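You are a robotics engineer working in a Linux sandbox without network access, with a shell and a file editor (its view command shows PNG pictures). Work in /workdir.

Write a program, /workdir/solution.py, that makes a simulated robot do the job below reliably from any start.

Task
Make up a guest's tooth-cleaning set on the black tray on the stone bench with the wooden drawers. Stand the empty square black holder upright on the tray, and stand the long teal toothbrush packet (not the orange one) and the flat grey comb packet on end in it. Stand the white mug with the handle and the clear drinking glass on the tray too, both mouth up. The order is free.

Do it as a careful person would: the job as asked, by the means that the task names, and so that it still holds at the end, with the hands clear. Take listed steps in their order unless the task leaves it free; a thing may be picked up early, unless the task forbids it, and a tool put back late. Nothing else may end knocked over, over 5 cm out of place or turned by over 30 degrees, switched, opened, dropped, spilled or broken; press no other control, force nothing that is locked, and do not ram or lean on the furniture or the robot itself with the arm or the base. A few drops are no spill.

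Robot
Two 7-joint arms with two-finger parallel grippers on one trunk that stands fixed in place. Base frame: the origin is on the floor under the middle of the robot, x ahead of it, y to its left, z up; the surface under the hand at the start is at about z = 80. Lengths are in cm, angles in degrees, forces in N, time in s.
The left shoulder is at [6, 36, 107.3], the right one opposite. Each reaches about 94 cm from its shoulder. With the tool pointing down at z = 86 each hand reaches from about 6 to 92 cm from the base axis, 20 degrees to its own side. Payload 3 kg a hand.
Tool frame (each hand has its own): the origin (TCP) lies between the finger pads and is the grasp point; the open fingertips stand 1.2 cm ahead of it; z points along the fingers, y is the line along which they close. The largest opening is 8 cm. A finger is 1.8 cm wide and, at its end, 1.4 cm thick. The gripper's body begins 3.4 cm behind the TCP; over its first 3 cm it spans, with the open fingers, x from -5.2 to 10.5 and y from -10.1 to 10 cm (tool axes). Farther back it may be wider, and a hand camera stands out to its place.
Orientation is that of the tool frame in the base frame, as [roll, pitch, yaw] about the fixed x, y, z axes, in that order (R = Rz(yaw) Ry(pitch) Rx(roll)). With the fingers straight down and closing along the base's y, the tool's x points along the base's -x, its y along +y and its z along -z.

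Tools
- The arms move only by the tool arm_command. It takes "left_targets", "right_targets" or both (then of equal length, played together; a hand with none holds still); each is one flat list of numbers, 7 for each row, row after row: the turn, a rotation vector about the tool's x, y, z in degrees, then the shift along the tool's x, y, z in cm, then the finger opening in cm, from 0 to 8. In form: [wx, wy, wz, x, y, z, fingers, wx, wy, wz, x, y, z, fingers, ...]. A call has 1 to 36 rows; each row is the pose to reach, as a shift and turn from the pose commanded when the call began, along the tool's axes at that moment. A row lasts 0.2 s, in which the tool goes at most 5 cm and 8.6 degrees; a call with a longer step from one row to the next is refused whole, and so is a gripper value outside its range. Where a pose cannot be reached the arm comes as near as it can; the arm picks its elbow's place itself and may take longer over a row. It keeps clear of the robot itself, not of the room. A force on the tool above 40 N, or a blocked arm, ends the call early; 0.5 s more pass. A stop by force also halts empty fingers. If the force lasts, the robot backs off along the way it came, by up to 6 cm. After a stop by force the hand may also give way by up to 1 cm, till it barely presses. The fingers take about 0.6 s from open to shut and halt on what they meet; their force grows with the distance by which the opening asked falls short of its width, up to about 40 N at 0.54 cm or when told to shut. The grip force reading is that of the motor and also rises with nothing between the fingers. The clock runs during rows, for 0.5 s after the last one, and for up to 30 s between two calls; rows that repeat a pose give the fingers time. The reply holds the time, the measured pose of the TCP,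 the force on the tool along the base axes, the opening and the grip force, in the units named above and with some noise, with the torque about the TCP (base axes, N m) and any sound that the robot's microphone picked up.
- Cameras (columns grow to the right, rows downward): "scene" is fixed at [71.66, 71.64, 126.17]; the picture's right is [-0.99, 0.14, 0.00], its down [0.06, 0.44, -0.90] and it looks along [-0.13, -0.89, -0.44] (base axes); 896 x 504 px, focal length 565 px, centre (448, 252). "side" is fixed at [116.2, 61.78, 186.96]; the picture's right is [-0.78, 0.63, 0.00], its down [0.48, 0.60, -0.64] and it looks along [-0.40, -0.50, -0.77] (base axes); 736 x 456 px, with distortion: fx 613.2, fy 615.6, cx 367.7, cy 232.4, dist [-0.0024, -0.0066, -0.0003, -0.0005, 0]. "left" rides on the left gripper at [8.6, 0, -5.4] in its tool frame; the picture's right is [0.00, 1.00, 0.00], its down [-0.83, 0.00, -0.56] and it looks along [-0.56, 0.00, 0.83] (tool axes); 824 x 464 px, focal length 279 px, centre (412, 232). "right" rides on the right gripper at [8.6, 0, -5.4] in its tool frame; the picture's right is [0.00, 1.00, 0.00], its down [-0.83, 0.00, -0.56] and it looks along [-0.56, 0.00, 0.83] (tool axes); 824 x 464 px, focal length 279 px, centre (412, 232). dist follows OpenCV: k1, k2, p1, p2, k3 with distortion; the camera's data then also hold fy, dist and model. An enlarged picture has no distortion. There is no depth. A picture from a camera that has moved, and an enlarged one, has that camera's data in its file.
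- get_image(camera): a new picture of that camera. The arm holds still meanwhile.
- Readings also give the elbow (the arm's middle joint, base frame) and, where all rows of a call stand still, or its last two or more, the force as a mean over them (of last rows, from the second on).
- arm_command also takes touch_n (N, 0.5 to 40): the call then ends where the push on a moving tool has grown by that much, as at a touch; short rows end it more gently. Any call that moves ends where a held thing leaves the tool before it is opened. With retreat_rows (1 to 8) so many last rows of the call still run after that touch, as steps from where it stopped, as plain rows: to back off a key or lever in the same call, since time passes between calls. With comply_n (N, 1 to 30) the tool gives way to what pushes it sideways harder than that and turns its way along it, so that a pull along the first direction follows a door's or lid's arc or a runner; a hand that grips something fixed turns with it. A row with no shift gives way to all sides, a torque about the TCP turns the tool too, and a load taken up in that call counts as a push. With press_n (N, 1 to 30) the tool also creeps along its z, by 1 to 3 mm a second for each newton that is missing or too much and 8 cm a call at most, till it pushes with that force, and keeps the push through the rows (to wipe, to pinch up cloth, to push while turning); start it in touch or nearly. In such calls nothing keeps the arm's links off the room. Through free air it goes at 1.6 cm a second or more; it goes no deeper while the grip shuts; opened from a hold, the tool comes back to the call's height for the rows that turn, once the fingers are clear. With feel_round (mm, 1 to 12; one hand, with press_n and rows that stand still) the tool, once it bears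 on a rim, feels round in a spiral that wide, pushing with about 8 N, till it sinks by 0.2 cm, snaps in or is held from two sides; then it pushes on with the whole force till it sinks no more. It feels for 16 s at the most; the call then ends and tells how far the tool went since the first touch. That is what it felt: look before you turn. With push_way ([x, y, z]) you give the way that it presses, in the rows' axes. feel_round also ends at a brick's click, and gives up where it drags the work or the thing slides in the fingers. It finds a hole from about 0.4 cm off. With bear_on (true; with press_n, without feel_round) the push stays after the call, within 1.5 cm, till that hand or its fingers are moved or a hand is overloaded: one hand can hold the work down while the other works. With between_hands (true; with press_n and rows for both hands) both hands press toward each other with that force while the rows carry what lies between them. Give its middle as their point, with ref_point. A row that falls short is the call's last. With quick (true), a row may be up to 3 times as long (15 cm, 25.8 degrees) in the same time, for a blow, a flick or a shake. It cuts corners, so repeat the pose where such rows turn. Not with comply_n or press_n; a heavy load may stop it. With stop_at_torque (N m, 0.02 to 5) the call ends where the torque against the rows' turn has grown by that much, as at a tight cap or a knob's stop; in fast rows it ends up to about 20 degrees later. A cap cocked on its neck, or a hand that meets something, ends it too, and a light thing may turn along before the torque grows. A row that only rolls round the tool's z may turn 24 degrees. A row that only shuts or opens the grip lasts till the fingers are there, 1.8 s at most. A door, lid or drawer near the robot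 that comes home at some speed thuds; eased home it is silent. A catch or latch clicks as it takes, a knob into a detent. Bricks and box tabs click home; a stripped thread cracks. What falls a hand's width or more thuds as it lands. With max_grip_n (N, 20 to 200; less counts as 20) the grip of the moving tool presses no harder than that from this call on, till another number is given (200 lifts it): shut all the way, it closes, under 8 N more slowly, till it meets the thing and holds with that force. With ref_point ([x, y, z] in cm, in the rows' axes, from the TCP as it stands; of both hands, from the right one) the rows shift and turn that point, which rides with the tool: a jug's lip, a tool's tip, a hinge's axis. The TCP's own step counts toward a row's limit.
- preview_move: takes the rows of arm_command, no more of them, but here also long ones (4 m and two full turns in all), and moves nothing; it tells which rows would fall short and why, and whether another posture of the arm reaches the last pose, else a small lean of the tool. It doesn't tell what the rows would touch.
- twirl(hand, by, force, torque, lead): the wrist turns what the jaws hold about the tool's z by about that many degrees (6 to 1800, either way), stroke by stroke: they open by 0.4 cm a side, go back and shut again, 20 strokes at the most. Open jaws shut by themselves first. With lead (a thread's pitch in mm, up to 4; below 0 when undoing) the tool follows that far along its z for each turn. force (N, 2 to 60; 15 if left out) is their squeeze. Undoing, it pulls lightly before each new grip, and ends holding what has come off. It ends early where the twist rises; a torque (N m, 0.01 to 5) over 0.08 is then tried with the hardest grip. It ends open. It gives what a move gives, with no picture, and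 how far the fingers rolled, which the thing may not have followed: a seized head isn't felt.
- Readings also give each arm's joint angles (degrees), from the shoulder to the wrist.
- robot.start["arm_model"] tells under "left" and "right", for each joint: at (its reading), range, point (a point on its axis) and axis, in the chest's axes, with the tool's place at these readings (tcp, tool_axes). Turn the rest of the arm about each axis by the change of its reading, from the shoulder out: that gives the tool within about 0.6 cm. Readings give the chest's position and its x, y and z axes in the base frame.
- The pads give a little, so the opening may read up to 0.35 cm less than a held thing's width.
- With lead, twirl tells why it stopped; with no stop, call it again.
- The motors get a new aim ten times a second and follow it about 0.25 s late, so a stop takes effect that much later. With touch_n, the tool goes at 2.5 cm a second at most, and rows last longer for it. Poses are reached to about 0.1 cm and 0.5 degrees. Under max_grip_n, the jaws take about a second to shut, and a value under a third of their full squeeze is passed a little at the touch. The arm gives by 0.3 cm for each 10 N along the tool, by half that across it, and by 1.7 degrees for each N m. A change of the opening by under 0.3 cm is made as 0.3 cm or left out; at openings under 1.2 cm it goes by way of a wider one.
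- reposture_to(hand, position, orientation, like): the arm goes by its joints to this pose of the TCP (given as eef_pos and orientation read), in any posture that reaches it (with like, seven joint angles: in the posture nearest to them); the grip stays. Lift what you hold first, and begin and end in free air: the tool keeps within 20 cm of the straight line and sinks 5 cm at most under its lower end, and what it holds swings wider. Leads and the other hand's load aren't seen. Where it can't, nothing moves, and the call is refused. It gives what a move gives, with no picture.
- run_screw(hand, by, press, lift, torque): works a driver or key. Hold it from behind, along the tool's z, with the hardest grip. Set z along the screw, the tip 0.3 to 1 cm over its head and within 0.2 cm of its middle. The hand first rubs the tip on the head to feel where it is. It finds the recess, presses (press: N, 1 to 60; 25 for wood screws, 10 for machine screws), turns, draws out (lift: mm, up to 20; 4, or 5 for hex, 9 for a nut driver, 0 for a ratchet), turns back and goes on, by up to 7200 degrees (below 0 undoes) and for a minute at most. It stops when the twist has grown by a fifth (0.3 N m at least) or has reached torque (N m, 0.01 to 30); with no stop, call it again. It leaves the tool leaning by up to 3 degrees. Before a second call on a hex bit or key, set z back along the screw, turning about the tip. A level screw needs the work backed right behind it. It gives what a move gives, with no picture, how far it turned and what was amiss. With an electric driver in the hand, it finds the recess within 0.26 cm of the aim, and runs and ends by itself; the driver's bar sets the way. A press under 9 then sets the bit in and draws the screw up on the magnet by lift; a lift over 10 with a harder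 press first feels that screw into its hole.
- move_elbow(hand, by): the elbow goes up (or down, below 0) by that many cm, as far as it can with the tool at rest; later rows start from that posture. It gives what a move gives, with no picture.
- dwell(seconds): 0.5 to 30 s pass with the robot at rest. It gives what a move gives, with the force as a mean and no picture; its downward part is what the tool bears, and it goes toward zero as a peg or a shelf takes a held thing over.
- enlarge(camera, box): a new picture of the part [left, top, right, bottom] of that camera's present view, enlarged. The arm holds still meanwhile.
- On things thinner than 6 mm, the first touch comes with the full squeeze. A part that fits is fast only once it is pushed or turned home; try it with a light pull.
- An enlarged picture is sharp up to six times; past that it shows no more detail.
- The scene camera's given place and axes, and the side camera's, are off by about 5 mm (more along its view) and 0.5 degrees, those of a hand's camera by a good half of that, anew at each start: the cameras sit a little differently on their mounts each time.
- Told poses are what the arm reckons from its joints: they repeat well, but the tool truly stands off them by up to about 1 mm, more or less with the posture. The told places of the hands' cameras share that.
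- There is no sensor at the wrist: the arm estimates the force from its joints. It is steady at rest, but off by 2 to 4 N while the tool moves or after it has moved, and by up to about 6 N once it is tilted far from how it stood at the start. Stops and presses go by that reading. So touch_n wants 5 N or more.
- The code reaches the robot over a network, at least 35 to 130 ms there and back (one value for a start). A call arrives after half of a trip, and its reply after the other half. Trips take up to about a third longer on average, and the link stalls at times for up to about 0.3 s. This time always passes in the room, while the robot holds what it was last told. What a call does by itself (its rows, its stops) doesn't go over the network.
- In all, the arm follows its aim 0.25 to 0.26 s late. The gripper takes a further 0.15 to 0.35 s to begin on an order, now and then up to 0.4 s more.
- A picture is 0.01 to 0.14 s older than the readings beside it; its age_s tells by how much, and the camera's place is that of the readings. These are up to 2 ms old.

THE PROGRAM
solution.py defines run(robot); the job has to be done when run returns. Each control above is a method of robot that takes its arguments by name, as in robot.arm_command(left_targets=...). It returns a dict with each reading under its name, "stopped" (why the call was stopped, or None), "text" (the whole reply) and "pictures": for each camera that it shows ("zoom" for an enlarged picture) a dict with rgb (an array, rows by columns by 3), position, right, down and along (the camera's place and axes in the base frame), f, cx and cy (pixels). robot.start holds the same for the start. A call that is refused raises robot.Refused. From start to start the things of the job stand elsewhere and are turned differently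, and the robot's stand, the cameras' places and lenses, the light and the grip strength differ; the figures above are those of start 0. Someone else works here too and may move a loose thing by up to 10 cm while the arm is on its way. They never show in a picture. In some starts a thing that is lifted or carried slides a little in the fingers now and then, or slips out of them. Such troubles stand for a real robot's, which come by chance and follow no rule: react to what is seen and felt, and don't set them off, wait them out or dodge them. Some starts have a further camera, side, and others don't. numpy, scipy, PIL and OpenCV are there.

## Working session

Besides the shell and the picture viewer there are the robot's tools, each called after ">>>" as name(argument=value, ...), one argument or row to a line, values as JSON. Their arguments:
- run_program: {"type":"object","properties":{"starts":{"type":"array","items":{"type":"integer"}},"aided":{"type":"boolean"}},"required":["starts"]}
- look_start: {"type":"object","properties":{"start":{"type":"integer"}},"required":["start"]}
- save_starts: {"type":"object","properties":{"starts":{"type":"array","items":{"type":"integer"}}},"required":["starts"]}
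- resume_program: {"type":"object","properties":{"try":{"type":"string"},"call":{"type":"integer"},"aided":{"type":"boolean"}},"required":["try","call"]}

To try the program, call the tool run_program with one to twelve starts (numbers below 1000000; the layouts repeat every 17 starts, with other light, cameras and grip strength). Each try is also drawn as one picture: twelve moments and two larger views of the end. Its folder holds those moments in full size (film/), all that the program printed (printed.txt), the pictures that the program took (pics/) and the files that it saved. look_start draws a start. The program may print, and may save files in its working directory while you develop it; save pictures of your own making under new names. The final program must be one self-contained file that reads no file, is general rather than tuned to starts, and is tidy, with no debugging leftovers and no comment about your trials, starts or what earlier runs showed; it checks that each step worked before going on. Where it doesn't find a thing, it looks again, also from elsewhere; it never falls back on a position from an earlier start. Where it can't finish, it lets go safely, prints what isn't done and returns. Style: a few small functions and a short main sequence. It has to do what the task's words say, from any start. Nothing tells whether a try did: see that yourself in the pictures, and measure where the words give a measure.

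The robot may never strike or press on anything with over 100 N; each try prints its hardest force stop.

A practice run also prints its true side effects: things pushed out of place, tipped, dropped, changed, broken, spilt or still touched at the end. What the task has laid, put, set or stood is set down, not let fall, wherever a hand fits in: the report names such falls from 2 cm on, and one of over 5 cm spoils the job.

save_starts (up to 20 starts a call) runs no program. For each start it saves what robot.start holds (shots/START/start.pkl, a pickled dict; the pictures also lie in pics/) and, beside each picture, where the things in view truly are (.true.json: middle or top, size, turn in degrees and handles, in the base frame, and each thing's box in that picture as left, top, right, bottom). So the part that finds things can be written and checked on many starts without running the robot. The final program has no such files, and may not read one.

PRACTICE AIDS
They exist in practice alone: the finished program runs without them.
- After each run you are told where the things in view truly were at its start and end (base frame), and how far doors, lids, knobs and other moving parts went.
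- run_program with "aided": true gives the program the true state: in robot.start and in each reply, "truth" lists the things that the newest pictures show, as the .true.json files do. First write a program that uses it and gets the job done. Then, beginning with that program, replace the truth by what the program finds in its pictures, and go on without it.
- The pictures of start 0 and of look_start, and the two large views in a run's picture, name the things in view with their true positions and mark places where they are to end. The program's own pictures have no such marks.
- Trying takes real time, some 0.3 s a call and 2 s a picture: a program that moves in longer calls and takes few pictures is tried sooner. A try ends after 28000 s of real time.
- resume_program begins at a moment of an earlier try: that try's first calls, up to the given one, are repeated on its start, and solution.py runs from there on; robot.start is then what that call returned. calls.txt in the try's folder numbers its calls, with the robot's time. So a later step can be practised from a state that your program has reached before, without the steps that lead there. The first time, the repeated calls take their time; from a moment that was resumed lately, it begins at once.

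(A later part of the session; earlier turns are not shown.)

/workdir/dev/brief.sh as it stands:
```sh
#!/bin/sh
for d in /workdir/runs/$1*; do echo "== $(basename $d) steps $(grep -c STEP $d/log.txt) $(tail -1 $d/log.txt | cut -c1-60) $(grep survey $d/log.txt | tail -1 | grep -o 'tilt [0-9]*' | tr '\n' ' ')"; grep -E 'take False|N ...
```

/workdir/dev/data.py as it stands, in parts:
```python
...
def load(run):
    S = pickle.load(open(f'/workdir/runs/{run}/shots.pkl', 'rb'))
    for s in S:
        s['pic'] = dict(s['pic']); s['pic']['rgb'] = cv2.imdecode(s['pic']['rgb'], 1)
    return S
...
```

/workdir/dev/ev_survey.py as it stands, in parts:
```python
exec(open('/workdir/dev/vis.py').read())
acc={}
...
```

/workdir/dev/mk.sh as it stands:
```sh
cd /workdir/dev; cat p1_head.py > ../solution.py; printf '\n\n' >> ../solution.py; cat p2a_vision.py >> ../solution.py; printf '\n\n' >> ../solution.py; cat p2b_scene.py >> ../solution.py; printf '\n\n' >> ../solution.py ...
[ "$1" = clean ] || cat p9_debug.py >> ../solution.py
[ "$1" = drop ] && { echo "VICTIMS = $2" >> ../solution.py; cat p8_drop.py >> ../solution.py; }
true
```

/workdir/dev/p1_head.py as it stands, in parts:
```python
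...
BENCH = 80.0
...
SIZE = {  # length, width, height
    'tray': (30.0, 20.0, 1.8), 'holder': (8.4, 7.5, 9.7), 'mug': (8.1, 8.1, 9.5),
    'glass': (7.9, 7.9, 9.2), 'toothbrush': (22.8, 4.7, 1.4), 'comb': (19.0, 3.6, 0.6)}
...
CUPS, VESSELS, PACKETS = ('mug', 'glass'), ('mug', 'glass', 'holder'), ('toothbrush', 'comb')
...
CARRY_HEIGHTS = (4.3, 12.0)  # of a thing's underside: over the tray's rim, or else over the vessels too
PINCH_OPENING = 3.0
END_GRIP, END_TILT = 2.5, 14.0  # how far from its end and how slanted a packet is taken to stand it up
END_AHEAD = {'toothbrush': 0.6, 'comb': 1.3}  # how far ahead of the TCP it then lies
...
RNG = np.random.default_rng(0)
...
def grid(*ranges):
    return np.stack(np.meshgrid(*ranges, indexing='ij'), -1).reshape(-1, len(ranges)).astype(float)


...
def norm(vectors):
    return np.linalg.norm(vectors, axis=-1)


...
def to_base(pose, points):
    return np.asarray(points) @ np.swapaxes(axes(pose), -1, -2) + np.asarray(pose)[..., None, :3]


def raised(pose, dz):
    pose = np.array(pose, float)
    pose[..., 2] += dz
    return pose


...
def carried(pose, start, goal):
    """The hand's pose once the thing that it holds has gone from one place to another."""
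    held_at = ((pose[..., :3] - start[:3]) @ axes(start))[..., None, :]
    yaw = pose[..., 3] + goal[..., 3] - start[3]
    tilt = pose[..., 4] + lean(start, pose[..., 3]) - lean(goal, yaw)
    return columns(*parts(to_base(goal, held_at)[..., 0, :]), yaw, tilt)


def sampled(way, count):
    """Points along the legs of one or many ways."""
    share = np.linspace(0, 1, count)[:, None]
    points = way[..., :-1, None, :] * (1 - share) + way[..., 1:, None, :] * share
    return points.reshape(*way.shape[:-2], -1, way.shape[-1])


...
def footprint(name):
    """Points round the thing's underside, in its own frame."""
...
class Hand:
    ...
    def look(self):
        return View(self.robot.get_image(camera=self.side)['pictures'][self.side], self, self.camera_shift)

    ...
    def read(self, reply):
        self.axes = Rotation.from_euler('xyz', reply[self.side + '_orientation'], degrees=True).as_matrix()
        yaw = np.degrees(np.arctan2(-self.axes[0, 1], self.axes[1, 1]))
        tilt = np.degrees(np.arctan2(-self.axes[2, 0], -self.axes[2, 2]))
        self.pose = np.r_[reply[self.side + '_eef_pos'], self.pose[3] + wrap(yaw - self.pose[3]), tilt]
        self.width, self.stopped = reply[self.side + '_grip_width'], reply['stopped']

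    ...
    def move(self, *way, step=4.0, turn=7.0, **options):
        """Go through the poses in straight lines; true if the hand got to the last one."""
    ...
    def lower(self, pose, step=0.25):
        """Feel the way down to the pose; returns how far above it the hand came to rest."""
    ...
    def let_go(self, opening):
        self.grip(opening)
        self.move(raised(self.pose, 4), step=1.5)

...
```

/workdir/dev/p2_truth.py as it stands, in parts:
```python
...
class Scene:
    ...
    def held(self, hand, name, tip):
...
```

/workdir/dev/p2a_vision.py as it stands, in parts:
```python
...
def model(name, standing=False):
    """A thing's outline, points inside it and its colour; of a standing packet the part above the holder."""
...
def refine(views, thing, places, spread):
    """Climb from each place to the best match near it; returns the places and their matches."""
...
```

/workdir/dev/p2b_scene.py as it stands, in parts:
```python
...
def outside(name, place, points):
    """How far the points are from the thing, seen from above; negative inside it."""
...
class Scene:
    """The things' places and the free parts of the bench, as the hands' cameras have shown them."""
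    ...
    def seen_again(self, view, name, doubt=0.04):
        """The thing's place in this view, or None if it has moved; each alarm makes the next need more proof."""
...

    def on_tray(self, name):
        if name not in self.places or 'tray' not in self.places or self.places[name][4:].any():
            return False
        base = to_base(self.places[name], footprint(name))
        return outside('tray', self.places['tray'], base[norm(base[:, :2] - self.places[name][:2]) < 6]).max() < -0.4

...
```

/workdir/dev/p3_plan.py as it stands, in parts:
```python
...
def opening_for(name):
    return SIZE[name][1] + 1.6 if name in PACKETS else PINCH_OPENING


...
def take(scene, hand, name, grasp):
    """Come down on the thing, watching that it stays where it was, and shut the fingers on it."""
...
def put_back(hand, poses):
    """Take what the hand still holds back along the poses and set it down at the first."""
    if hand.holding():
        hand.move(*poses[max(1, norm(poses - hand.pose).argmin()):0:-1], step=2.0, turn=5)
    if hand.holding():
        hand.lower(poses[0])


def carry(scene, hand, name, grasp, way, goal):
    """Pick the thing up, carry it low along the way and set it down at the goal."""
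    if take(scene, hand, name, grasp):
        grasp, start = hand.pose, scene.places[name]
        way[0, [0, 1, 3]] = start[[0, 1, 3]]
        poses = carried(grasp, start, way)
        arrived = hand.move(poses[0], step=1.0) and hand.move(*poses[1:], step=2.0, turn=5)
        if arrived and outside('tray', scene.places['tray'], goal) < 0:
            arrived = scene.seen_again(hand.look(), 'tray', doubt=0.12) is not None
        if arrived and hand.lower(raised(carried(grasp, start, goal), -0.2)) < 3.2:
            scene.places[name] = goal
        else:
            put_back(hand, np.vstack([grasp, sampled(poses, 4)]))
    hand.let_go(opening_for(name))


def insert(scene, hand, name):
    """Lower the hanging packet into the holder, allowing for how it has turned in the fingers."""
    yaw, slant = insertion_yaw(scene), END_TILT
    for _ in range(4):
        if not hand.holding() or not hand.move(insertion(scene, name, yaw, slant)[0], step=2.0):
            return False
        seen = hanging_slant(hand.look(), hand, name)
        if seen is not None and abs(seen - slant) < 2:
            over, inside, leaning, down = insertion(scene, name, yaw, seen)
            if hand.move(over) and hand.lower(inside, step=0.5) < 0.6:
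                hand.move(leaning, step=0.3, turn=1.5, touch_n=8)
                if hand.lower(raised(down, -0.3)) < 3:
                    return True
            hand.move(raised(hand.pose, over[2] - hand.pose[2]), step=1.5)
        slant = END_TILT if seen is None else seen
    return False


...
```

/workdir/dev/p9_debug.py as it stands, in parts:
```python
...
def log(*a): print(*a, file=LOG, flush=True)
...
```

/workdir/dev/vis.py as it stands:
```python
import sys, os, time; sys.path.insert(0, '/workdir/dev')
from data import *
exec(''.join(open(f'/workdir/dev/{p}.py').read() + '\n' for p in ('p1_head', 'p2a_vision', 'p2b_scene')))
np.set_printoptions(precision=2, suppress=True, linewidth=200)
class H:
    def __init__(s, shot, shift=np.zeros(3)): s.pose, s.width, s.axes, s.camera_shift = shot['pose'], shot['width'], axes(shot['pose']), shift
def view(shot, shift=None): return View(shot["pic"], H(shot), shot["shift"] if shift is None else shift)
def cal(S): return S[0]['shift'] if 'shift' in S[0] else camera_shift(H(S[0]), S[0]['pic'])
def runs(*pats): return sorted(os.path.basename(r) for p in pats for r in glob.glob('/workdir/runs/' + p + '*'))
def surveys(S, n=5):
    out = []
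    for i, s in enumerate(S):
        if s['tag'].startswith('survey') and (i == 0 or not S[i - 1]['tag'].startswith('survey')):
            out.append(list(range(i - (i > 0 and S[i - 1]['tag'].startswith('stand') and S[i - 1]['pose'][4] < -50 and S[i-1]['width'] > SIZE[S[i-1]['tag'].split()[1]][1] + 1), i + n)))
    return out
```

```bash
cd /workdir/dev; cat mshow.py; python3 mshow.py 027_start205:6 027_start205:7 027_start205:15 027_start205:8
```

```text
import pickle,cv2,numpy as np,sys,glob
L=[];C={}
for a in sys.argv[1:]:
    run,i=a.split(':'); f=glob.glob(f'/workdir/runs/{run}*/shots.pkl')[0]
    S=C.setdefault(f,None) or pickle.load(open(f,'rb')); C[f]=S
    im=cv2.imdecode(S[int(i)]['pic']['rgb'],1)[...,::-1].copy(); im=cv2.resize(im,(800,450),interpolation=cv2.INTER_AREA); cv2.putText(im,a,(5,20),0,.6,(0,255,255),1); L.append(im)
while len(L)%2: L.append(L[0]*0)
cv2.imwrite('/tmp/v.png',np.vstack([np.hstack(L[i:i+2]) for i in range(0,len(L),2)]))
```

View /tmp/v.png

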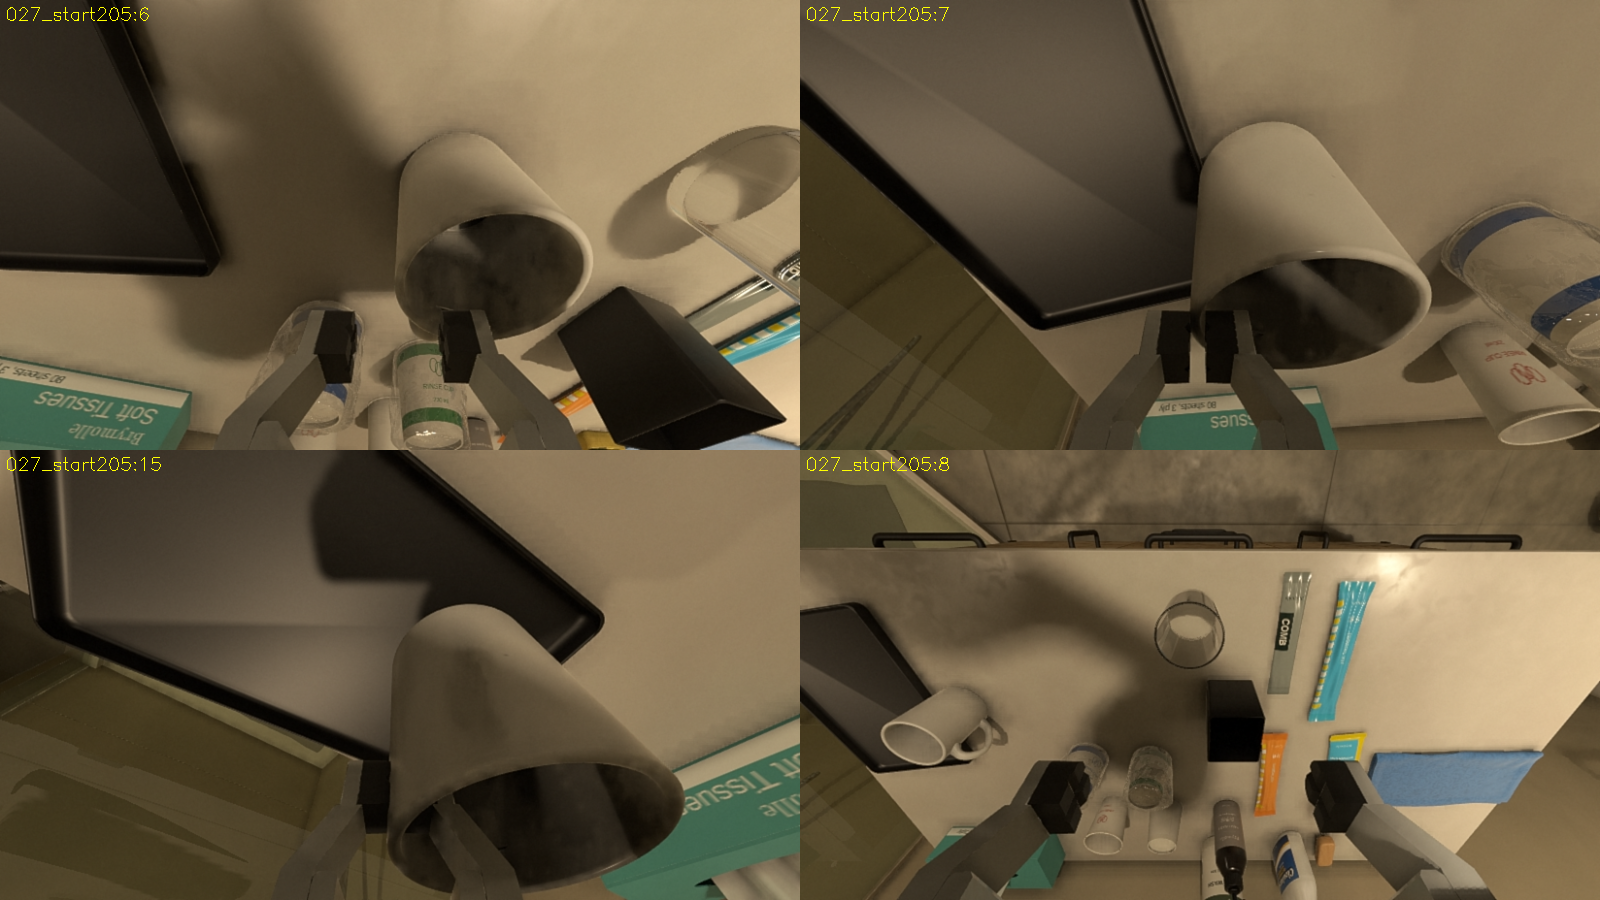

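```bash
cd /workdir/dev; cat data.py; cat > ev_sag.py <<'EOF'
exec(open('/workdir/dev/vis.py').read())
import pickle
if not os.path.exists('/tmp/held.pkl'):
    out=[]
    for run in runs('016','017','018','019','02'):
        try: S=load(run)
        except Exception as e: continue
        for i,s in enumerate(S):
            t=s['tag'].split()
            if t[0]=='carry' and t[1] in VESSELS and t[1] in s['seen'] and 'shift' in s:
                out.append((run,i,t[1],s,S[i-1]))
    pickle.dump(out,open('/tmp/held.pkl','wb'))
D=pickle.load(open('/tmp/held.pkl','rb'))
print(len(D))
def sag(view, name, place):
    places = place - grid([0], [0], np.arange(0, 3.1, 0.5), [0], [0], [0])
    places, scores = refine([view], model(name), places, np.array([0.3, 0.3, 0.3, 2, 2, 2]))
    return place[2] - places[scores.argmax(), 2], scores.max()
R=[]
for run,i,name,s,prev in D[int(sys.argv[1])::2]:
    true=s['places'][name].copy(); exp=true.copy(); exp[2]=BENCH+4.3+SIZE[name][2]/2
    if abs(true[2]-exp[2])>4: continue
    exp[:2]+=RNG.normal(size=2)*0.15
    v=view(s); t=time.time(); g,sc=sag(v,name,exp); t=time.time()-t
    R.append((VESSELS.index(name),exp[2]-true[2],g,sc,t))
    if abs(g-(exp[2]-true[2]))>0.6 or exp[2]-true[2]>0.7: print(run,i,name,'true',round(exp[2]-true[2],2),'tilt',s['raw'][name]['tilt'],'seen',round(g,2),round(sc,2))
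R=np.array(R)
for k,n in enumerate(VESSELS):
    r=R[R[:,0]==k]; print(n,len(r),np.percentile(r[:,2]-r[:,1],[0,5,50,95,100]),np.percentile(r[:,3],[0,50]),r[:,4].mean())
EOF
export OMP_NUM_THREADS=1; timeout 280 python3 ev_sag.py 0 > /tmp/a.txt; timeout 280 python3 ev_sag.py 1 > /tmp/b.txt; cat /tmp/a.txt /tmp/b.txt
```

```text
import pickle, glob, cv2, numpy as np
def load(run):
    S = pickle.load(open(f'/workdir/runs/{run}/shots.pkl', 'rb'))
    for s in S:
        s['pic'] = dict(s['pic']); s['pic']['rgb'] = cv2.imdecode(s['pic']['rgb'], 1)
    return S
def proj(pic, P):
    q = (np.asarray(P, float) - pic['position']) @ np.array([pic['right'], pic['down'], pic['along']]).T
    return q[..., :2] / q[..., 2:] * pic['f'] + (pic['cx'], pic['cy'])
246
017_start115 7 mug true 2.25 tilt 5 seen 2.11 0.19
017_start120 7 mug true 3.15 tilt 12 seen 2.94 0.2
017_start120 23 glass true 2.7 tilt 7 seen 2.64 0.36
019_start134 30 holder true 0.25 tilt 0 seen 0.96 0.22
020_start142 7 mug true 1.75 tilt 2 seen 1.82 0.18
020_start147 7 mug true 1.45 tilt 4 seen 1.05 0.16
020_start149 22 glass true 1.5 tilt 3 seen 1.64 0.38
024_start2003 37 holder true 1.05 tilt 0 seen 1.04 0.33
027_start207 15 glass true 2.4 tilt 4 seen 2.72 0.31
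mug 47 [-0.4  -0.13 -0.    0.15  0.25] [0.13 0.21] 0.04008058284191375
glass 42 [-0.27 -0.19 -0.08  0.13  0.32] [0.3  0.36] 0.024828808648245677
holder 34 [-0.26 -0.19 -0.06  0.16  0.71] [0.11 0.3 ] 0.033375214127933275
246
019_start130 30 holder true 1.25 tilt 0 seen 1.24 0.35
020_start136 7 mug true 1.85 tilt 4 seen 1.69 0.29
020_start142 15 glass true 2.5 tilt 8 seen 2.53 0.33
021_start158 54 mug true 1.95 tilt 7 seen 1.64 0.21
021_start158 70 glass true 2.0 tilt 4 seen 1.9 0.32
024_start2009 15 glass true 1.7 tilt 4 seen 1.69 0.37
027_start205 7 mug true 2.65 tilt 8 seen 2.48 0.29
mug 32 [-0.31 -0.23 -0.02  0.13  0.21] [0.15 0.22] 0.038174957036972046
glass 42 [-0.22 -0.18 -0.03  0.03  0.1 ] [0.29 0.36] 0.024343019440060572
holder 49 [-0.37 -0.23 -0.06  0.17  0.49] [0.11 0.26] 0.03308086492577378
```

```bash
cd /workdir/dev; mkdir -p old27; cp p1_head.py p2a_vision.py p2b_scene.py p3_plan.py old27/; python3 - <<'EOF'
s=open('p2b_scene.py').read()
s=s.replace('''    def on_tray(self, name):''','''    def has_slid(self, view, name, place):
        """Whether the held vessel hangs so far under that place that it might catch on the tray's rim."""
        places = raised([place] * 7, -np.linspace(0, 3, 7))
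        places, scores = refine([view], model(name), places, np.array([0.3, 0.3, 0.3, 2, 2, 2]))
        slid = place[2] - places[scores.argmax(), 2] > 1.4 + 0.3 * self.alarms[name]
        self.alarms[name] += slid
        return slid

    def on_tray(self, name):''')
open('p2b_scene.py','w').write(s)
s=open('p3_plan.py').read()
old=s[s.index("def carry(scene"):s.index("def insert(scene")]
new='''def bring_to_tray(scene, hand, name, way, poses):
    """Carry a vessel over the tray, checking that it will clear the rim and that the tray has stayed in place."""
    places = sampled(way, 40)
    at_rim = np.argmax(outside('tray', scene.places['tray'], to_base(places, footprint(name))).min(1) < 0.5)
    leg = at_rim // 40 + 1
    if at_rim and (not hand.move(*poses[1:leg], sampled(poses, 40)[at_rim], **GENTLY)
                   or scene.has_slid(hand.look(), name, places[at_rim])):
        return False
    return hand.move(*poses[leg:], **GENTLY) and scene.seen_again(hand.look(), 'tray', doubt=0.12) is not None


def carry(scene, hand, name, grasp, way, goal):
    """Pick the thing up, carry it low along the way and set it down at the goal."""
    if take(scene, hand, name, grasp):
        grasp, start = hand.pose, scene.places[name]
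        way[0, [0, 1, 3]] = start[[0, 1, 3]]
        poses, to_tray = carried(grasp, start, way), outside('tray', scene.places['tray'], goal) < 0
        if (hand.move(poses[0], step=1.0)
                and (bring_to_tray(scene, hand, name, way, poses) if to_tray else hand.move(*poses[1:], **GENTLY))
                and hand.lower(raised(carried(grasp, start, goal), -0.2)) < 3.2):
            scene.places[name] = goal
        else:
            put_back(hand, np.vstack([grasp, sampled(poses, 4)]))
    hand.let_go(opening_for(name))


'''
s=s.replace(old,new)
s=s.replace("hand.move(*poses[max(1, norm(poses - hand.pose).argmin()):0:-1], step=2.0, turn=5)","hand.move(*poses[max(1, norm(poses - hand.pose).argmin() - 1):0:-1], **GENTLY)")
open('p3_plan.py','w').write(s)
s=open('p1_head.py').read()
s=s.replace("PINCH_OPENING = 3.0\n","GENTLY = {'step': 2.0, 'turn': 5.0}  # a row's shift and turn with a thing in the hand\nPINCH_OPENING = 3.0\n")
open('p1_head.py','w').write(s)
s=open('p9_debug.py').read()
s+='''_slid = Scene.has_slid
def _s(self, view, name, place):
    r = _slid(self, view, name, place); log('   sag', len(SHOTS) - 1, name, 'SLID' if r else 'ok', 'true', (place - TRUE[name])[:3], 'rim', outside('tray', TRUE['tray'], to_base(place, footprint(name))).min().round(1)); return r
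Scene.has_slid = _s
'''
open('p9_debug.py','w').write(s)
EOF
sed -i 's/MOVED|MISSING|BAD|slant|lower/MOVED|SLID|STOP|lower/' brief.sh; sh mk.sh; awk 'length>120' p1_head.py p2*_[vs]*.py p3_plan.py; python3 -c "import ast;ast.parse(open('/workdir/solution.py').read())"
```

```text
(no output)
```

>>> run_program(
  starts=[205,207,142,120,211,212,213,214,215,216,217,218],
  aided=true,
)

```text
start 205: the program ran to its end; ended at 371 s after 168 calls; force stops 0; side effects: none; picture: runs/028_start205/film.png
truly, at the start (base frame, cm): amenity holder middle [76.0, 13.0, 84.8], turned -180.0 degrees; amenity tray top [74.3, -38.3, 80.3], turned -68.0 degrees; toothbrush packet middle [68.0, 29.0, 80.7], turned -90.0 degrees; spare amenity holder top [76.0, 13.0, 80.4], turned -180.0 degrees; comb packet middle [65.0, 21.0, 80.3], turned -90.0 degrees; tooth mug middle [71.6, -9.6, 84.7], turned 4.0 degrees; tumbler middle [61.2, 7.0, 84.6], turned -151.0 degrees; shower cap packet middle [88.0, 35.5, 80.5]; toothbrush packet middle [94.0, 22.0, 80.7], turned -88.0 degrees; green-banded cup's bag middle [90.0, -0.9, 84.8]; green-banded cup middle [90.0, -1.0, 84.2], turned 100.0 degrees; cup drawer middle [73.6, 8.0, 66.5], slid to 0.0 (shut 0.0, open 38.0); amenity tray middle [74.3, -38.3, 80.9], turned -68.0 degrees; spare soap pump middle [103.5, 14.1, 98.4], slid to -0.0 (shut 0.0, open 1.3); pump collar middle [104.0, 14.0, 88.5], turned -85.0 degrees; hand wash bottle middle [104.0, 14.0, 87.5], turned -85.0 degrees
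truly, at the end (base frame, cm): amenity holder middle [65.6, -38.7, 85.2], turned -152.0 degrees; amenity tray top [74.3, -38.3, 80.3], turned -68.0 degrees; toothbrush packet middle [66.6, -41.4, 92.2], turned 28.0 degrees; spare amenity holder top [65.6, -38.7, 80.8], turned -152.0 degrees; comb packet middle [63.9, -36.0, 90.3], turned 28.0 degrees; tooth mug middle [82.3, -33.0, 85.1], turned -28.0 degrees; tumbler middle [75.3, -42.3, 85.0], turned -153.0 degrees; amenity tray middle [74.3, -38.3, 80.9], turned -68.0 degrees
truly, parts that move: cup drawer slides from 0 (shut) to 380 (open) mm: 0 at the start, 0 to 0 on the way, 0 at the end; spare soap pump slides from 0 (shut) to 13 (open) mm: -0 at the start, -0 to -0 on the way, -0 at the end; comb drawer slides from 0 (shut) to 380 (open) mm: 0 at the start, 0 to 0 on the way, 0 at the end; dental kit drawer slides from 0 (shut) to 380 (open) mm: 0 at the start, 0 to 0 on the way, 0 at the end; tissue drawer slides from 0 (shut) to 380 (open) mm: 0 at the start, 0 to 0 on the way, 0 at the end
The set is made up.

start 207: the program ran to its end; ended at 420 s after 189 calls; force stops 0; side effects: none; picture: runs/028_start207/film.png
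truly, at the start (base frame, cm): amenity holder middle [76.0, 13.0, 84.8], turned 180.0 degrees; amenity tray top [72.2, -33.5, 80.3], turned 109.0 degrees; toothbrush packet middle [68.0, 29.0, 80.7], turned -90.0 degrees; spare amenity holder top [76.0, 13.0, 80.4], turned 180.0 degrees; comb packet middle [65.0, 21.0, 80.3], turned -90.0 degrees; tooth mug middle [72.4, -4.1, 84.7], turned -50.0 degrees; tumbler middle [57.9, -0.5, 84.6], turned -2.0 degrees; amenity tray middle [72.2, -33.5, 80.9], turned 109.0 degrees; blue-banded cup's bag middle [89.0, -13.1, 84.8]; blue-banded cup middle [89.0, -13.0, 84.2], turned 30.0 degrees
truly, at the end (base frame, cm): amenity holder middle [63.6, -32.9, 85.2], turned -150.0 degrees; amenity tray top [72.2, -33.5, 80.3], turned 109.0 degrees; toothbrush packet middle [65.1, -35.3, 92.2], turned 30.0 degrees; spare amenity holder top [63.6, -32.9, 80.8], turned -150.0 degrees; comb packet middle [62.2, -30.1, 90.3], turned 30.0 degrees; tooth mug middle [80.4, -28.8, 85.1], turned -40.0 degrees; tumbler middle [73.5, -36.5, 85.0], turned -3.0 degrees; amenity tray middle [72.2, -33.5, 80.9], turned 109.0 degrees
truly, parts that move: comb drawer slides from 0 (shut) to 380 (open) mm: 0 at the start, 0 to 0 on the way, 0 at the end; cup drawer slides from 0 (shut) to 380 (open) mm: 0 at the start, 0 to 0 on the way, 0 at the end; spare soap pump slides from 0 (shut) to 13 (open) mm: -0 at the start, -0 to -0 on the way, -0 at the end; dental kit drawer slides from 0 (shut) to 380 (open) mm: 0 at the start, 0 to 0 on the way, 0 at the end; tissue drawer slides from 0 (shut) to 380 (open) mm: 0 at the start, 0 to 0 on the way, 0 at the end
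The set is made up.

start 142: the program ran to its end; ended at 353 s after 161 calls; force stops 0; side effects: none; picture: runs/028_start142/film.png
truly, at the start (base frame, cm): amenity holder middle [76.0, 8.0, 84.8], turned -180.0 degrees; amenity tray top [71.2, -47.7, 80.3], turned -41.0 degrees; toothbrush packet middle [68.0, 24.0, 80.7], turned -90.0 degrees; spare amenity holder top [76.0, 8.0, 80.4], turned -180.0 degrees; comb packet middle [65.0, 16.0, 80.3], turned -90.0 degrees; tooth mug middle [74.2, -4.0, 84.7], turned 180.0 degrees; tumbler middle [61.2, 7.5, 84.6], turned 123.0 degrees; amenity tray middle [71.2, -47.7, 80.9], turned -41.0 degrees; shower cap packet middle [88.0, 30.5, 80.5]
truly, at the end (base frame, cm): amenity holder middle [73.9, -39.8, 85.2], turned -150.0 degrees; amenity tray top [71.2, -47.7, 80.3], turned -41.0 degrees; toothbrush packet middle [75.1, -42.4, 92.2], turned 30.0 degrees; spare amenity holder top [73.9, -39.8, 80.8], turned -150.0 degrees; comb packet middle [72.1, -37.2, 90.3], turned 30.0 degrees; tooth mug middle [62.7, -50.0, 85.1], turned 82.0 degrees; tumbler middle [73.7, -49.9, 85.0], turned 122.0 degrees; amenity tray middle [71.2, -47.7, 80.9], turned -41.0 degrees
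truly, parts that move: comb drawer slides from 0 (shut) to 380 (open) mm: 0 at the start, 0 to 0 on the way, 0 at the end; cup drawer slides from 0 (shut) to 380 (open) mm: 0 at the start, 0 to 0 on the way, 0 at the end; spare soap pump slides from 0 (shut) to 13 (open) mm: -0 at the start, -0 to -0 on the way, -0 at the end; dental kit drawer slides from 0 (shut) to 380 (open) mm: 0 at the start, 0 to 0 on the way, 0 at the end; tissue drawer slides from 0 (shut) to 380 (open) mm: 0 at the start, 0 to 0 on the way, 0 at the end
The set is made up.

start 120: the program ran to its end; ended at 376 s after 167 calls; force stops 0; side effects: none; picture: runs/028_start120/film.png
truly, at the start (base frame, cm): amenity holder middle [76.0, 13.0, 84.8], turned 180.0 degrees; amenity tray top [74.3, -38.3, 80.3], turned -68.0 degrees; toothbrush packet middle [68.0, 29.0, 80.7], turned -90.0 degrees; spare amenity holder top [76.0, 13.0, 80.4], turned 180.0 degrees; comb packet middle [65.0, 21.0, 80.3], turned -90.0 degrees; tooth mug middle [71.6, -9.6, 84.7], turned 4.0 degrees; tumbler middle [61.2, 7.0, 84.6], turned -151.0 degrees; amenity tray middle [74.3, -38.3, 80.9], turned -68.0 degrees; blue-banded cup's bag middle [89.0, -13.1, 84.8]; blue-banded cup middle [89.0, -13.0, 84.2], turned 30.0 degrees
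truly, at the end (base frame, cm): amenity holder middle [65.9, -38.8, 85.2], turned -152.0 degrees; amenity tray top [74.3, -38.3, 80.3], turned -68.0 degrees; toothbrush packet middle [67.1, -41.3, 92.2], turned 28.0 degrees; spare amenity holder top [65.9, -38.8, 80.8], turned -152.0 degrees; comb packet middle [64.2, -36.1, 90.3], turned 28.0 degrees; tooth mug middle [81.9, -33.4, 85.1], turned -41.0 degrees; tumbler middle [75.8, -42.2, 85.0], turned -152.0 degrees; amenity tray middle [74.3, -38.3, 80.9], turned -68.0 degrees
truly, parts that move: comb drawer slides from 0 (shut) to 380 (open) mm: 0 at the start, 0 to 0 on the way, 0 at the end; spare soap pump slides from 0 (shut) to 13 (open) mm: -0 at the start, -0 to -0 on the way, -0 at the end; cup drawer slides from 0 (shut) to 380 (open) mm: 0 at the start, 0 to 0 on the way, 0 at the end; dental kit drawer slides from 0 (shut) to 380 (open) mm: 0 at the start, 0 to 0 on the way, 0 at the end; tissue drawer slides from 0 (shut) to 380 (open) mm: 0 at the start, 0 to 0 on the way, 0 at the end
The set is made up.

start 211: the program ran to its end; ended at 367 s after 175 calls; force stops 0; side effects: none; picture: runs/028_start211/film.png
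truly, at the start (base frame, cm): amenity holder middle [76.0, 13.0, 84.8], turned 180.0 degrees; amenity tray top [65.2, -23.1, 80.3], turned 158.0 degrees; toothbrush packet middle [68.0, 29.0, 80.7], turned -90.0 degrees; spare amenity holder top [76.0, 13.0, 80.4], turned 180.0 degrees; comb packet middle [65.0, 21.0, 80.3], turned -90.0 degrees; tooth mug middle [74.2, 1.0, 84.7], turned 180.0 degrees; tumbler middle [58.2, 5.2, 84.6], turned 73.0 degrees; amenity tray middle [65.2, -23.1, 80.9], turned 158.0 degrees; shower cap packet middle [88.0, 35.5, 80.5]; spare soap pump middle [103.5, 14.1, 98.4], slid to -0.0 (shut 0.0, open 1.3); toothbrush packet middle [94.0, 22.0, 80.7], turned -88.0 degrees; green-banded cup's bag middle [90.0, -1.0, 84.8]; green-banded cup middle [90.0, -1.0, 84.2], turned 100.0 degrees; pump collar middle [104.0, 14.0, 88.5], turned -85.0 degrees
truly, at the end (base frame, cm): amenity holder middle [65.1, -14.5, 85.2], turned 60.0 degrees; amenity tray top [65.2, -23.1, 80.3], turned 158.0 degrees; toothbrush packet middle [67.4, -16.2, 92.2], turned 60.0 degrees; spare amenity holder top [65.1, -14.5, 80.8], turned 60.0 degrees; comb packet middle [62.3, -13.1, 90.3], turned 59.0 degrees; tooth mug middle [58.1, -27.8, 85.1], turned 101.0 degrees; tumbler middle [68.7, -25.1, 85.0], turned 72.0 degrees; amenity tray middle [65.2, -23.1, 80.9], turned 158.0 degrees
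truly, parts that move: spare soap pump slides from 0 (shut) to 13 (open) mm: -0 at the start, -0 to -0 on the way, -0 at the end; comb drawer slides from 0 (shut) to 380 (open) mm: 0 at the start, 0 to 0 on the way, 0 at the end; cup drawer slides from 0 (shut) to 380 (open) mm: 0 at the start, 0 to 0 on the way, 0 at the end; dental kit drawer slides from 0 (shut) to 380 (open) mm: 0 at the start, 0 to 0 on the way, 0 at the end; tissue drawer slides from 0 (shut) to 380 (open) mm: 0 at the start, 0 to 0 on the way, 0 at the end
The set is made up.

start 212: the program ran to its end; ended at 370 s after 163 calls; force stops 0; side effects: none; picture: runs/028_start212/film.png
truly, at the start (base frame, cm): amenity holder middle [76.0, 8.0, 84.8], turned 180.0 degrees; amenity tray top [65.2, -30.9, 80.3], turned -22.0 degrees; toothbrush packet middle [68.0, 24.0, 80.7], turned -90.0 degrees; comb packet middle [65.0, 16.0, 80.3], turned -90.0 degrees; tooth mug middle [74.2, -4.0, 84.7], turned 180.0 degrees; tumbler middle [62.2, 3.7, 84.6], turned 13.0 degrees; amenity tray middle [65.2, -30.9, 80.9], turned -22.0 degrees; shower cap packet middle [88.0, 30.5, 80.5]; toothbrush packet middle [94.0, 17.0, 80.7], turned -88.0 degrees; spare soap pump middle [103.5, 9.1, 98.4], slid to -0.0 (shut 0.0, open 1.3); green-banded cup's bag middle [90.0, -6.0, 84.8]; green-banded cup middle [90.0, -6.0, 84.2], turned 100.0 degrees; cup drawer middle [73.6, 3.0, 66.5], slid to 0.0 (shut 0.0, open 38.0); pump collar middle [104.0, 9.0, 88.5], turned -85.0 degrees; blue-banded cup's bag middle [89.0, -18.1, 84.8]; blue-banded cup middle [89.0, -18.0, 84.2], turned 30.0 degrees
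truly, at the end (base frame, cm): amenity holder middle [65.3, -22.3, 85.2], turned 160.0 degrees; amenity tray top [65.2, -30.9, 80.3], turned -22.0 degrees; toothbrush packet middle [68.3, -23.8, 92.2], turned 69.0 degrees; spare amenity holder top [65.3, -22.3, 80.8], turned 160.0 degrees; comb packet middle [61.9, -21.0, 90.3], turned 70.0 degrees; tooth mug middle [58.0, -35.7, 85.1], turned 100.0 degrees; tumbler middle [68.3, -32.7, 85.0], turned 14.0 degrees; amenity tray middle [65.2, -30.9, 80.9], turned -22.0 degrees
truly, parts that move: spare soap pump slides from 0 (shut) to 13 (open) mm: -0 at the start, -0 to -0 on the way, -0 at the end; cup drawer slides from 0 (shut) to 380 (open) mm: 0 at the start, 0 to 0 on the way, 0 at the end; comb drawer slides from 0 (shut) to 380 (open) mm: 0 at the start, 0 to 0 on the way, 0 at the end; dental kit drawer slides from 0 (shut) to 380 (open) mm: 0 at the start, 0 to 0 on the way, 0 at the end; tissue drawer slides from 0 (shut) to 380 (open) mm: 0 at the start, 0 to 0 on the way, 0 at the end
The set is made up.

start 213: the program ran to its end; ended at 454 s after 208 calls; force stops 0; side effects: none; picture: runs/028_start213/film.png
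truly, at the start (base frame, cm): amenity holder middle [74.2, 10.0, 84.8], turned -1.0 degrees; amenity tray top [66.4, -30.1, 80.3], turned 153.0 degrees; toothbrush packet middle [68.0, 29.0, 80.7], turned -90.0 degrees; spare amenity holder top [74.2, 10.0, 80.4], turned -1.0 degrees; comb packet middle [65.0, 21.0, 80.3], turned -90.0 degrees; tooth mug middle [73.4, -4.7, 84.7], turned -9.0 degrees; tumbler middle [63.4, 6.2, 84.6], turned 7.0 degrees; amenity tray middle [66.4, -30.1, 80.9], turned 153.0 degrees; blue-banded cup's bag middle [89.0, -13.1, 84.8]; blue-banded cup middle [89.0, -13.0, 84.2], turned 30.0 degrees; comb drawer middle [73.6, -34.2, 66.5], slid to 0.0 (shut 0.0, open 38.0); shower cap packet middle [88.0, 35.5, 80.5]
truly, at the end (base frame, cm): amenity holder middle [67.0, -21.3, 85.2], turned -31.0 degrees; amenity tray top [66.4, -30.1, 80.3], turned 153.0 degrees; toothbrush packet middle [69.9, -22.9, 92.2], turned 60.0 degrees; spare amenity holder top [67.0, -21.3, 80.8], turned -31.0 degrees; comb packet middle [63.9, -19.5, 90.3], turned 60.0 degrees; tooth mug middle [60.8, -37.0, 85.1], turned -23.0 degrees; tumbler middle [69.4, -32.2, 85.0], turned 8.0 degrees; amenity tray middle [66.4, -30.1, 80.9], turned 153.0 degrees
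truly, parts that move: comb drawer slides from 0 (shut) to 380 (open) mm: 0 at the start, 0 to 0 on the way, 0 at the end; cup drawer slides from 0 (shut) to 380 (open) mm: 0 at the start, 0 to 0 on the way, 0 at the end; spare soap pump slides from 0 (shut) to 13 (open) mm: -0 at the start, -0 to -0 on the way, -0 at the end; dental kit drawer slides from 0 (shut) to 380 (open) mm: 0 at the start, 0 to 0 on the way, 0 at the end; tissue drawer slides from 0 (shut) to 380 (open) mm: 0 at the start, 0 to 0 on the way, 0 at the end
The set is made up.

start 214: the program ran to its end; ended at 310 s after 144 calls; force stops 0; side effects: none; picture: runs/028_start214/film.png
truly, at the start (base frame, cm): amenity holder middle [70.8, -1.2, 84.8], turned 179.0 degrees; amenity tray top [69.6, -43.9, 80.3], turned 113.0 degrees; toothbrush packet middle [68.0, 24.0, 80.7], turned -90.0 degrees; spare amenity holder top [70.8, -1.2, 80.4], turned 179.0 degrees; comb packet middle [60.0, 12.1, 80.3], turned -47.0 degrees; tooth mug middle [76.0, -20.9, 84.7], turned 23.0 degrees; tumbler middle [58.3, -17.8, 84.6], turned 148.0 degrees; amenity tray middle [69.6, -43.9, 80.9], turned 113.0 degrees
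truly, at the end (base frame, cm): amenity holder middle [61.4, -44.4, 85.2], turned -171.0 degrees; amenity tray top [69.6, -43.9, 80.3], turned 113.0 degrees; toothbrush packet middle [61.7, -47.2, 92.2], turned 9.0 degrees; spare amenity holder top [61.4, -44.4, 80.8], turned -171.0 degrees; comb packet middle [60.9, -41.3, 90.3], turned 7.0 degrees; tooth mug middle [77.2, -37.9, 85.1], turned -45.0 degrees; tumbler middle [71.2, -46.7, 85.0], turned 145.0 degrees; amenity tray middle [69.6, -43.9, 80.9], turned 113.0 degrees
truly, parts that move: cup drawer slides from 0 (shut) to 380 (open) mm: 0 at the start, 0 to 0 on the way, 0 at the end; comb drawer slides from 0 (shut) to 380 (open) mm: 0 at the start, 0 to 0 on the way, 0 at the end; spare soap pump slides from 0 (shut) to 13 (open) mm: -0 at the start, -0 to -0 on the way, -0 at the end; dental kit drawer slides from 0 (shut) to 380 (open) mm: 0 at the start, 0 to 0 on the way, 0 at the end; tissue drawer slides from 0 (shut) to 380 (open) mm: 0 at the start, 0 to 0 on the way, 0 at the end
The set is made up.

start 215: the program ran to its end; ended at 321 s after 145 calls; force stops 0; side effects: none; picture: runs/028_start215/film.png
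truly, at the start (base frame, cm): amenity holder middle [76.0, 8.0, 84.8], turned 180.0 degrees; amenity tray top [65.3, -48.7, 80.3], turned -109.0 degrees; toothbrush packet middle [68.6, 24.9, 80.7], turned -88.0 degrees; spare amenity holder top [76.0, 8.0, 80.4], turned 180.0 degrees; comb packet middle [65.0, 16.0, 80.3], turned -90.0 degrees; tooth mug middle [71.4, -8.4, 84.7], turned -100.0 degrees; tumbler middle [57.9, 1.6, 84.6], turned 12.0 degrees; amenity tray middle [65.3, -48.7, 80.9], turned -109.0 degrees; comb drawer middle [73.6, -39.2, 66.5], slid to 0.0 (shut 0.0, open 38.0)
truly, at the end (base frame, cm): amenity holder middle [58.7, -43.7, 85.2], turned 171.0 degrees; amenity tray top [65.3, -48.7, 80.3], turned -109.0 degrees; toothbrush packet middle [58.1, -46.4, 92.2], turned -9.0 degrees; spare amenity holder top [58.7, -43.7, 80.8], turned 171.0 degrees; comb packet middle [59.1, -40.5, 90.3], turned -9.0 degrees; tooth mug middle [74.1, -49.9, 85.1], turned -99.0 degrees; tumbler middle [64.3, -52.0, 85.0], turned 5.0 degrees; amenity tray middle [65.3, -48.7, 80.9], turned -109.0 degrees
truly, parts that move: comb drawer slides from 0 (shut) to 380 (open) mm: 0 at the start, 0 to 0 on the way, 0 at the end; cup drawer slides from 0 (shut) to 380 (open) mm: 0 at the start, 0 to 0 on the way, 0 at the end; spare soap pump slides from 0 (shut) to 13 (open) mm: -0 at the start, -0 to -0 on the way, -0 at the end; dental kit drawer slides from 0 (shut) to 380 (open) mm: 0 at the start, 0 to 0 on the way, 0 at the end; tissue drawer slides from 0 (shut) to 380 (open) mm: 0 at the start, 0 to 0 on the way, 0 at the end
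The set is made up.

start 216: the program ran to its end; ended at 307 s after 142 calls; force stops 0; side effects: none; picture: runs/028_start216/film.png
truly, at the start (base frame, cm): amenity holder middle [76.0, 13.0, 84.8], turned -180.0 degrees; amenity tray top [66.3, -33.4, 80.3], turned -103.0 degrees; toothbrush packet middle [64.5, 26.7, 80.7], turned -91.0 degrees; spare amenity holder top [76.0, 13.0, 80.4], turned -180.0 degrees; comb packet middle [65.0, 21.0, 80.3], turned -90.0 degrees; tooth mug middle [74.2, 1.0, 84.7], turned 180.0 degrees; tumbler middle [70.9, -11.8, 84.6], turned -1.0 degrees; amenity tray middle [66.3, -33.4, 80.9], turned -103.0 degrees; shower cap packet middle [88.0, 35.5, 80.5]; green-banded cup's bag middle [90.0, -0.9, 84.8]; toothbrush packet middle [94.0, 22.0, 80.7], turned -88.0 degrees; green-banded cup middle [90.0, -1.0, 84.2], turned 100.0 degrees; spare soap pump middle [103.5, 14.1, 98.4], slid to -0.0 (shut 0.0, open 1.3); pump collar middle [104.0, 14.0, 88.5], turned -85.0 degrees; cup drawer middle [73.6, 8.0, 66.5], slid to 0.0 (shut 0.0, open 38.0)
truly, at the end (base frame, cm): amenity holder middle [59.2, -28.7, 85.2], turned -179.0 degrees; amenity tray top [66.3, -33.4, 80.3], turned -103.0 degrees; toothbrush packet middle [59.1, -31.5, 92.2], turned 1.0 degrees; spare amenity holder top [59.2, -28.7, 80.8], turned -179.0 degrees; comb packet middle [59.1, -25.5, 90.3], turned 1.0 degrees; tooth mug middle [63.7, -37.2, 85.1], turned -177.0 degrees; tumbler middle [75.4, -31.4, 85.0], turned -2.0 degrees; amenity tray middle [66.3, -33.4, 80.9], turned -103.0 degrees
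truly, parts that move: spare soap pump slides from 0 (shut) to 13 (open) mm: -0 at the start, -0 to -0 on the way, -0 at the end; cup drawer slides from 0 (shut) to 380 (open) mm: 0 at the start, 0 to 0 on the way, 0 at the end; comb drawer slides from 0 (shut) to 380 (open) mm: 0 at the start, 0 to 0 on the way, 0 at the end; dental kit drawer slides from 0 (shut) to 380 (open) mm: 0 at the start, 0 to 0 on the way, 0 at the end; tissue drawer slides from 0 (shut) to 380 (open) mm: 0 at the start, 0 to 0 on the way, 0 at the end
The set is made up.

start 217: the program ran to its end; ended at 314 s after 142 calls; force stops 0; side effects: none; picture: runs/028_start217/film.png
truly, at the start (base frame, cm): amenity holder middle [76.0, 3.0, 84.8], turned 180.0 degrees; amenity tray top [69.4, -48.3, 80.3], turned 64.0 degrees; toothbrush packet middle [68.0, 19.0, 80.7], turned -90.0 degrees; spare amenity holder top [76.0, 3.0, 80.4], turned 180.0 degrees; comb packet middle [65.0, 11.0, 80.3], turned -90.0 degrees; tooth mug middle [74.2, -9.0, 84.7], turned 180.0 degrees; tumbler middle [59.3, -3.0, 84.6], turned -62.0 degrees; amenity tray middle [69.4, -48.3, 80.9], turned 64.0 degrees; blue-banded cup's bag middle [89.0, -23.1, 84.8]; blue-banded cup middle [89.0, -23.0, 84.2], turned 30.0 degrees
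truly, at the end (base frame, cm): amenity holder middle [63.8, -42.2, 85.2], turned -140.0 degrees; amenity tray top [69.4, -48.3, 80.3], turned 64.0 degrees; toothbrush packet middle [65.4, -44.6, 92.2], turned 40.0 degrees; spare amenity holder top [63.8, -42.2, 80.8], turned -140.0 degrees; comb packet middle [61.8, -39.8, 90.3], turned 40.0 degrees; tooth mug middle [77.0, -48.7, 85.1], turned 160.0 degrees; tumbler middle [68.0, -52.1, 85.0], turned -64.0 degrees; amenity tray middle [69.4, -48.3, 80.9], turned 64.0 degrees
truly, parts that move: comb drawer slides from 0 (shut) to 380 (open) mm: 0 at the start, 0 to 0 on the way, 0 at the end; cup drawer slides from 0 (shut) to 380 (open) mm: 0 at the start, 0 to 0 on the way, 0 at the end; spare soap pump slides from 0 (shut) to 13 (open) mm: -0 at the start, -0 to -0 on the way, -0 at the end; dental kit drawer slides from 0 (shut) to 380 (open) mm: 0 at the start, 0 to 0 on the way, 0 at the end; tissue drawer slides from 0 (shut) to 380 (open) mm: 0 at the start, 0 to 0 on the way, 0 at the end
The set is made up.

start 218: the program ran to its end; ended at 422 s after 192 calls; force stops 0; side effects: none; picture: runs/028_start218/film.png
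truly, at the start (base frame, cm): amenity holder middle [76.0, 13.0, 84.8], turned 180.0 degrees; amenity tray top [65.2, -27.2, 80.3], turned -162.0 degrees; toothbrush packet middle [68.0, 29.0, 80.7], turned -90.0 degrees; spare amenity holder top [76.0, 13.0, 80.4], turned 180.0 degrees; comb packet middle [65.0, 21.0, 80.3], turned -90.0 degrees; tooth mug middle [72.9, -0.2, 84.7], turned -77.0 degrees; tumbler middle [59.1, -2.8, 84.6], turned 84.0 degrees; amenity tray middle [65.2, -27.2, 80.9], turned -162.0 degrees
truly, at the end (base frame, cm): amenity holder middle [59.9, -20.7, 85.2], turned -160.0 degrees; amenity tray top [65.2, -27.2, 80.3], turned -162.0 degrees; toothbrush packet middle [60.7, -23.5, 92.2], turned 20.0 degrees; spare amenity holder top [59.9, -20.7, 80.8], turned -160.0 degrees; comb packet middle [58.9, -17.7, 90.3], turned 20.0 degrees; tooth mug middle [69.1, -27.5, 85.1], turned -72.0 degrees; tumbler middle [64.5, -36.2, 85.0], turned 80.0 degrees; amenity tray middle [65.2, -27.2, 80.9], turned -162.0 degrees
truly, parts that move: cup drawer slides from 0 (shut) to 380 (open) mm: 0 at the start, 0 to 0 on the way, 0 at the end; comb drawer slides from 0 (shut) to 380 (open) mm: 0 at the start, 0 to 0 on the way, 0 at the end; spare soap pump slides from 0 (shut) to 13 (open) mm: -0 at the start, -0 to -0 on the way, -0 at the end; dental kit drawer slides from 0 (shut) to 380 (open) mm: 0 at the start, 0 to 0 on the way, 0 at the end; tissue drawer slides from 0 (shut) to 380 (open) mm: 0 at the start, 0 to 0 on the way, 0 at the end
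The set is made up.
```

```bash
cd /workdir; sh dev/brief.sh 028 170 9; grep -h ' sag ' runs/028*/log.txt | awk '{print $NF}' | sort -n | tr '\n' ' '
```

```text
== 028_start120 steps 6 DONE [] tilt 88 tilt 94 
   lower 0.95
== 028_start142 steps 6 DONE [] tilt 88 tilt 94 
   again 15 glass [0.09 0.34] MOVED
   take False 3.02 88.5
== 028_start205 steps 6 DONE [] tilt 87 tilt 93 
   lower 1.0
   lower 0.83
== 028_start207 steps 7 DONE [] tilt 88 tilt 93 
   move failed right [ 74.16 -16.49  92.55  -5.1    0.1 ] [ 74.5 -17.6  92.5  -5.1   0. ] stopped in row 6 (right hand): the held thing left the tool; the commanded pose 
   lower 1.0
== 028_start211 steps 6 DONE [] tilt 87 tilt 92 
== 028_start212 steps 5 DONE [] tilt 87 tilt 94 
   lower 1.02
== 028_start213 steps 8 DONE [] tilt 87 tilt 92 
   again 6 mug [0.03 0.09] MOVED
   take False 3.04 31.1
== 028_start214 steps 5 DONE [] tilt 87 tilt 93 
== 028_start215 steps 5 DONE [] tilt 88 tilt 96 
   lower 0.8
== 028_start216 steps 5 DONE [] tilt 87 tilt 95 
== 028_start217 steps 5 DONE [] tilt 87 tilt 95 
== 028_start218 steps 7 DONE [] tilt 86 tilt 93 
   sag 7 glass SLID true [-0.05  0.42  2.3 ] rim 0.4
   lower 2.22
   lower 0.74
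-0.5 -0.3 -0.3 -0.2 -0.2 -0.1 -0.1 -0.1 -0.1 -0.1 0.0 0.0 0.1 0.1 0.1 0.1 0.1 0.2 0.2 0.2 0.2 0.2 0.2 0.3 0.3 0.3 0.3 0.3 0.3 0.4 0.4 0.4 0.4 0.4 0.6 0.6 0.6 
```

```bash
cd /workdir/dev; sed -i 's/footprint(name))).min(1) < 0.5)/footprint(name))).min(1) < 1)/' p3_plan.py; grep -n 'at_rim =' p3_plan.py; sh mk.sh
```

```text
234:    at_rim = np.argmax(outside('tray', scene.places['tray'], to_base(places, footprint(name))).min(1) < 1)
```

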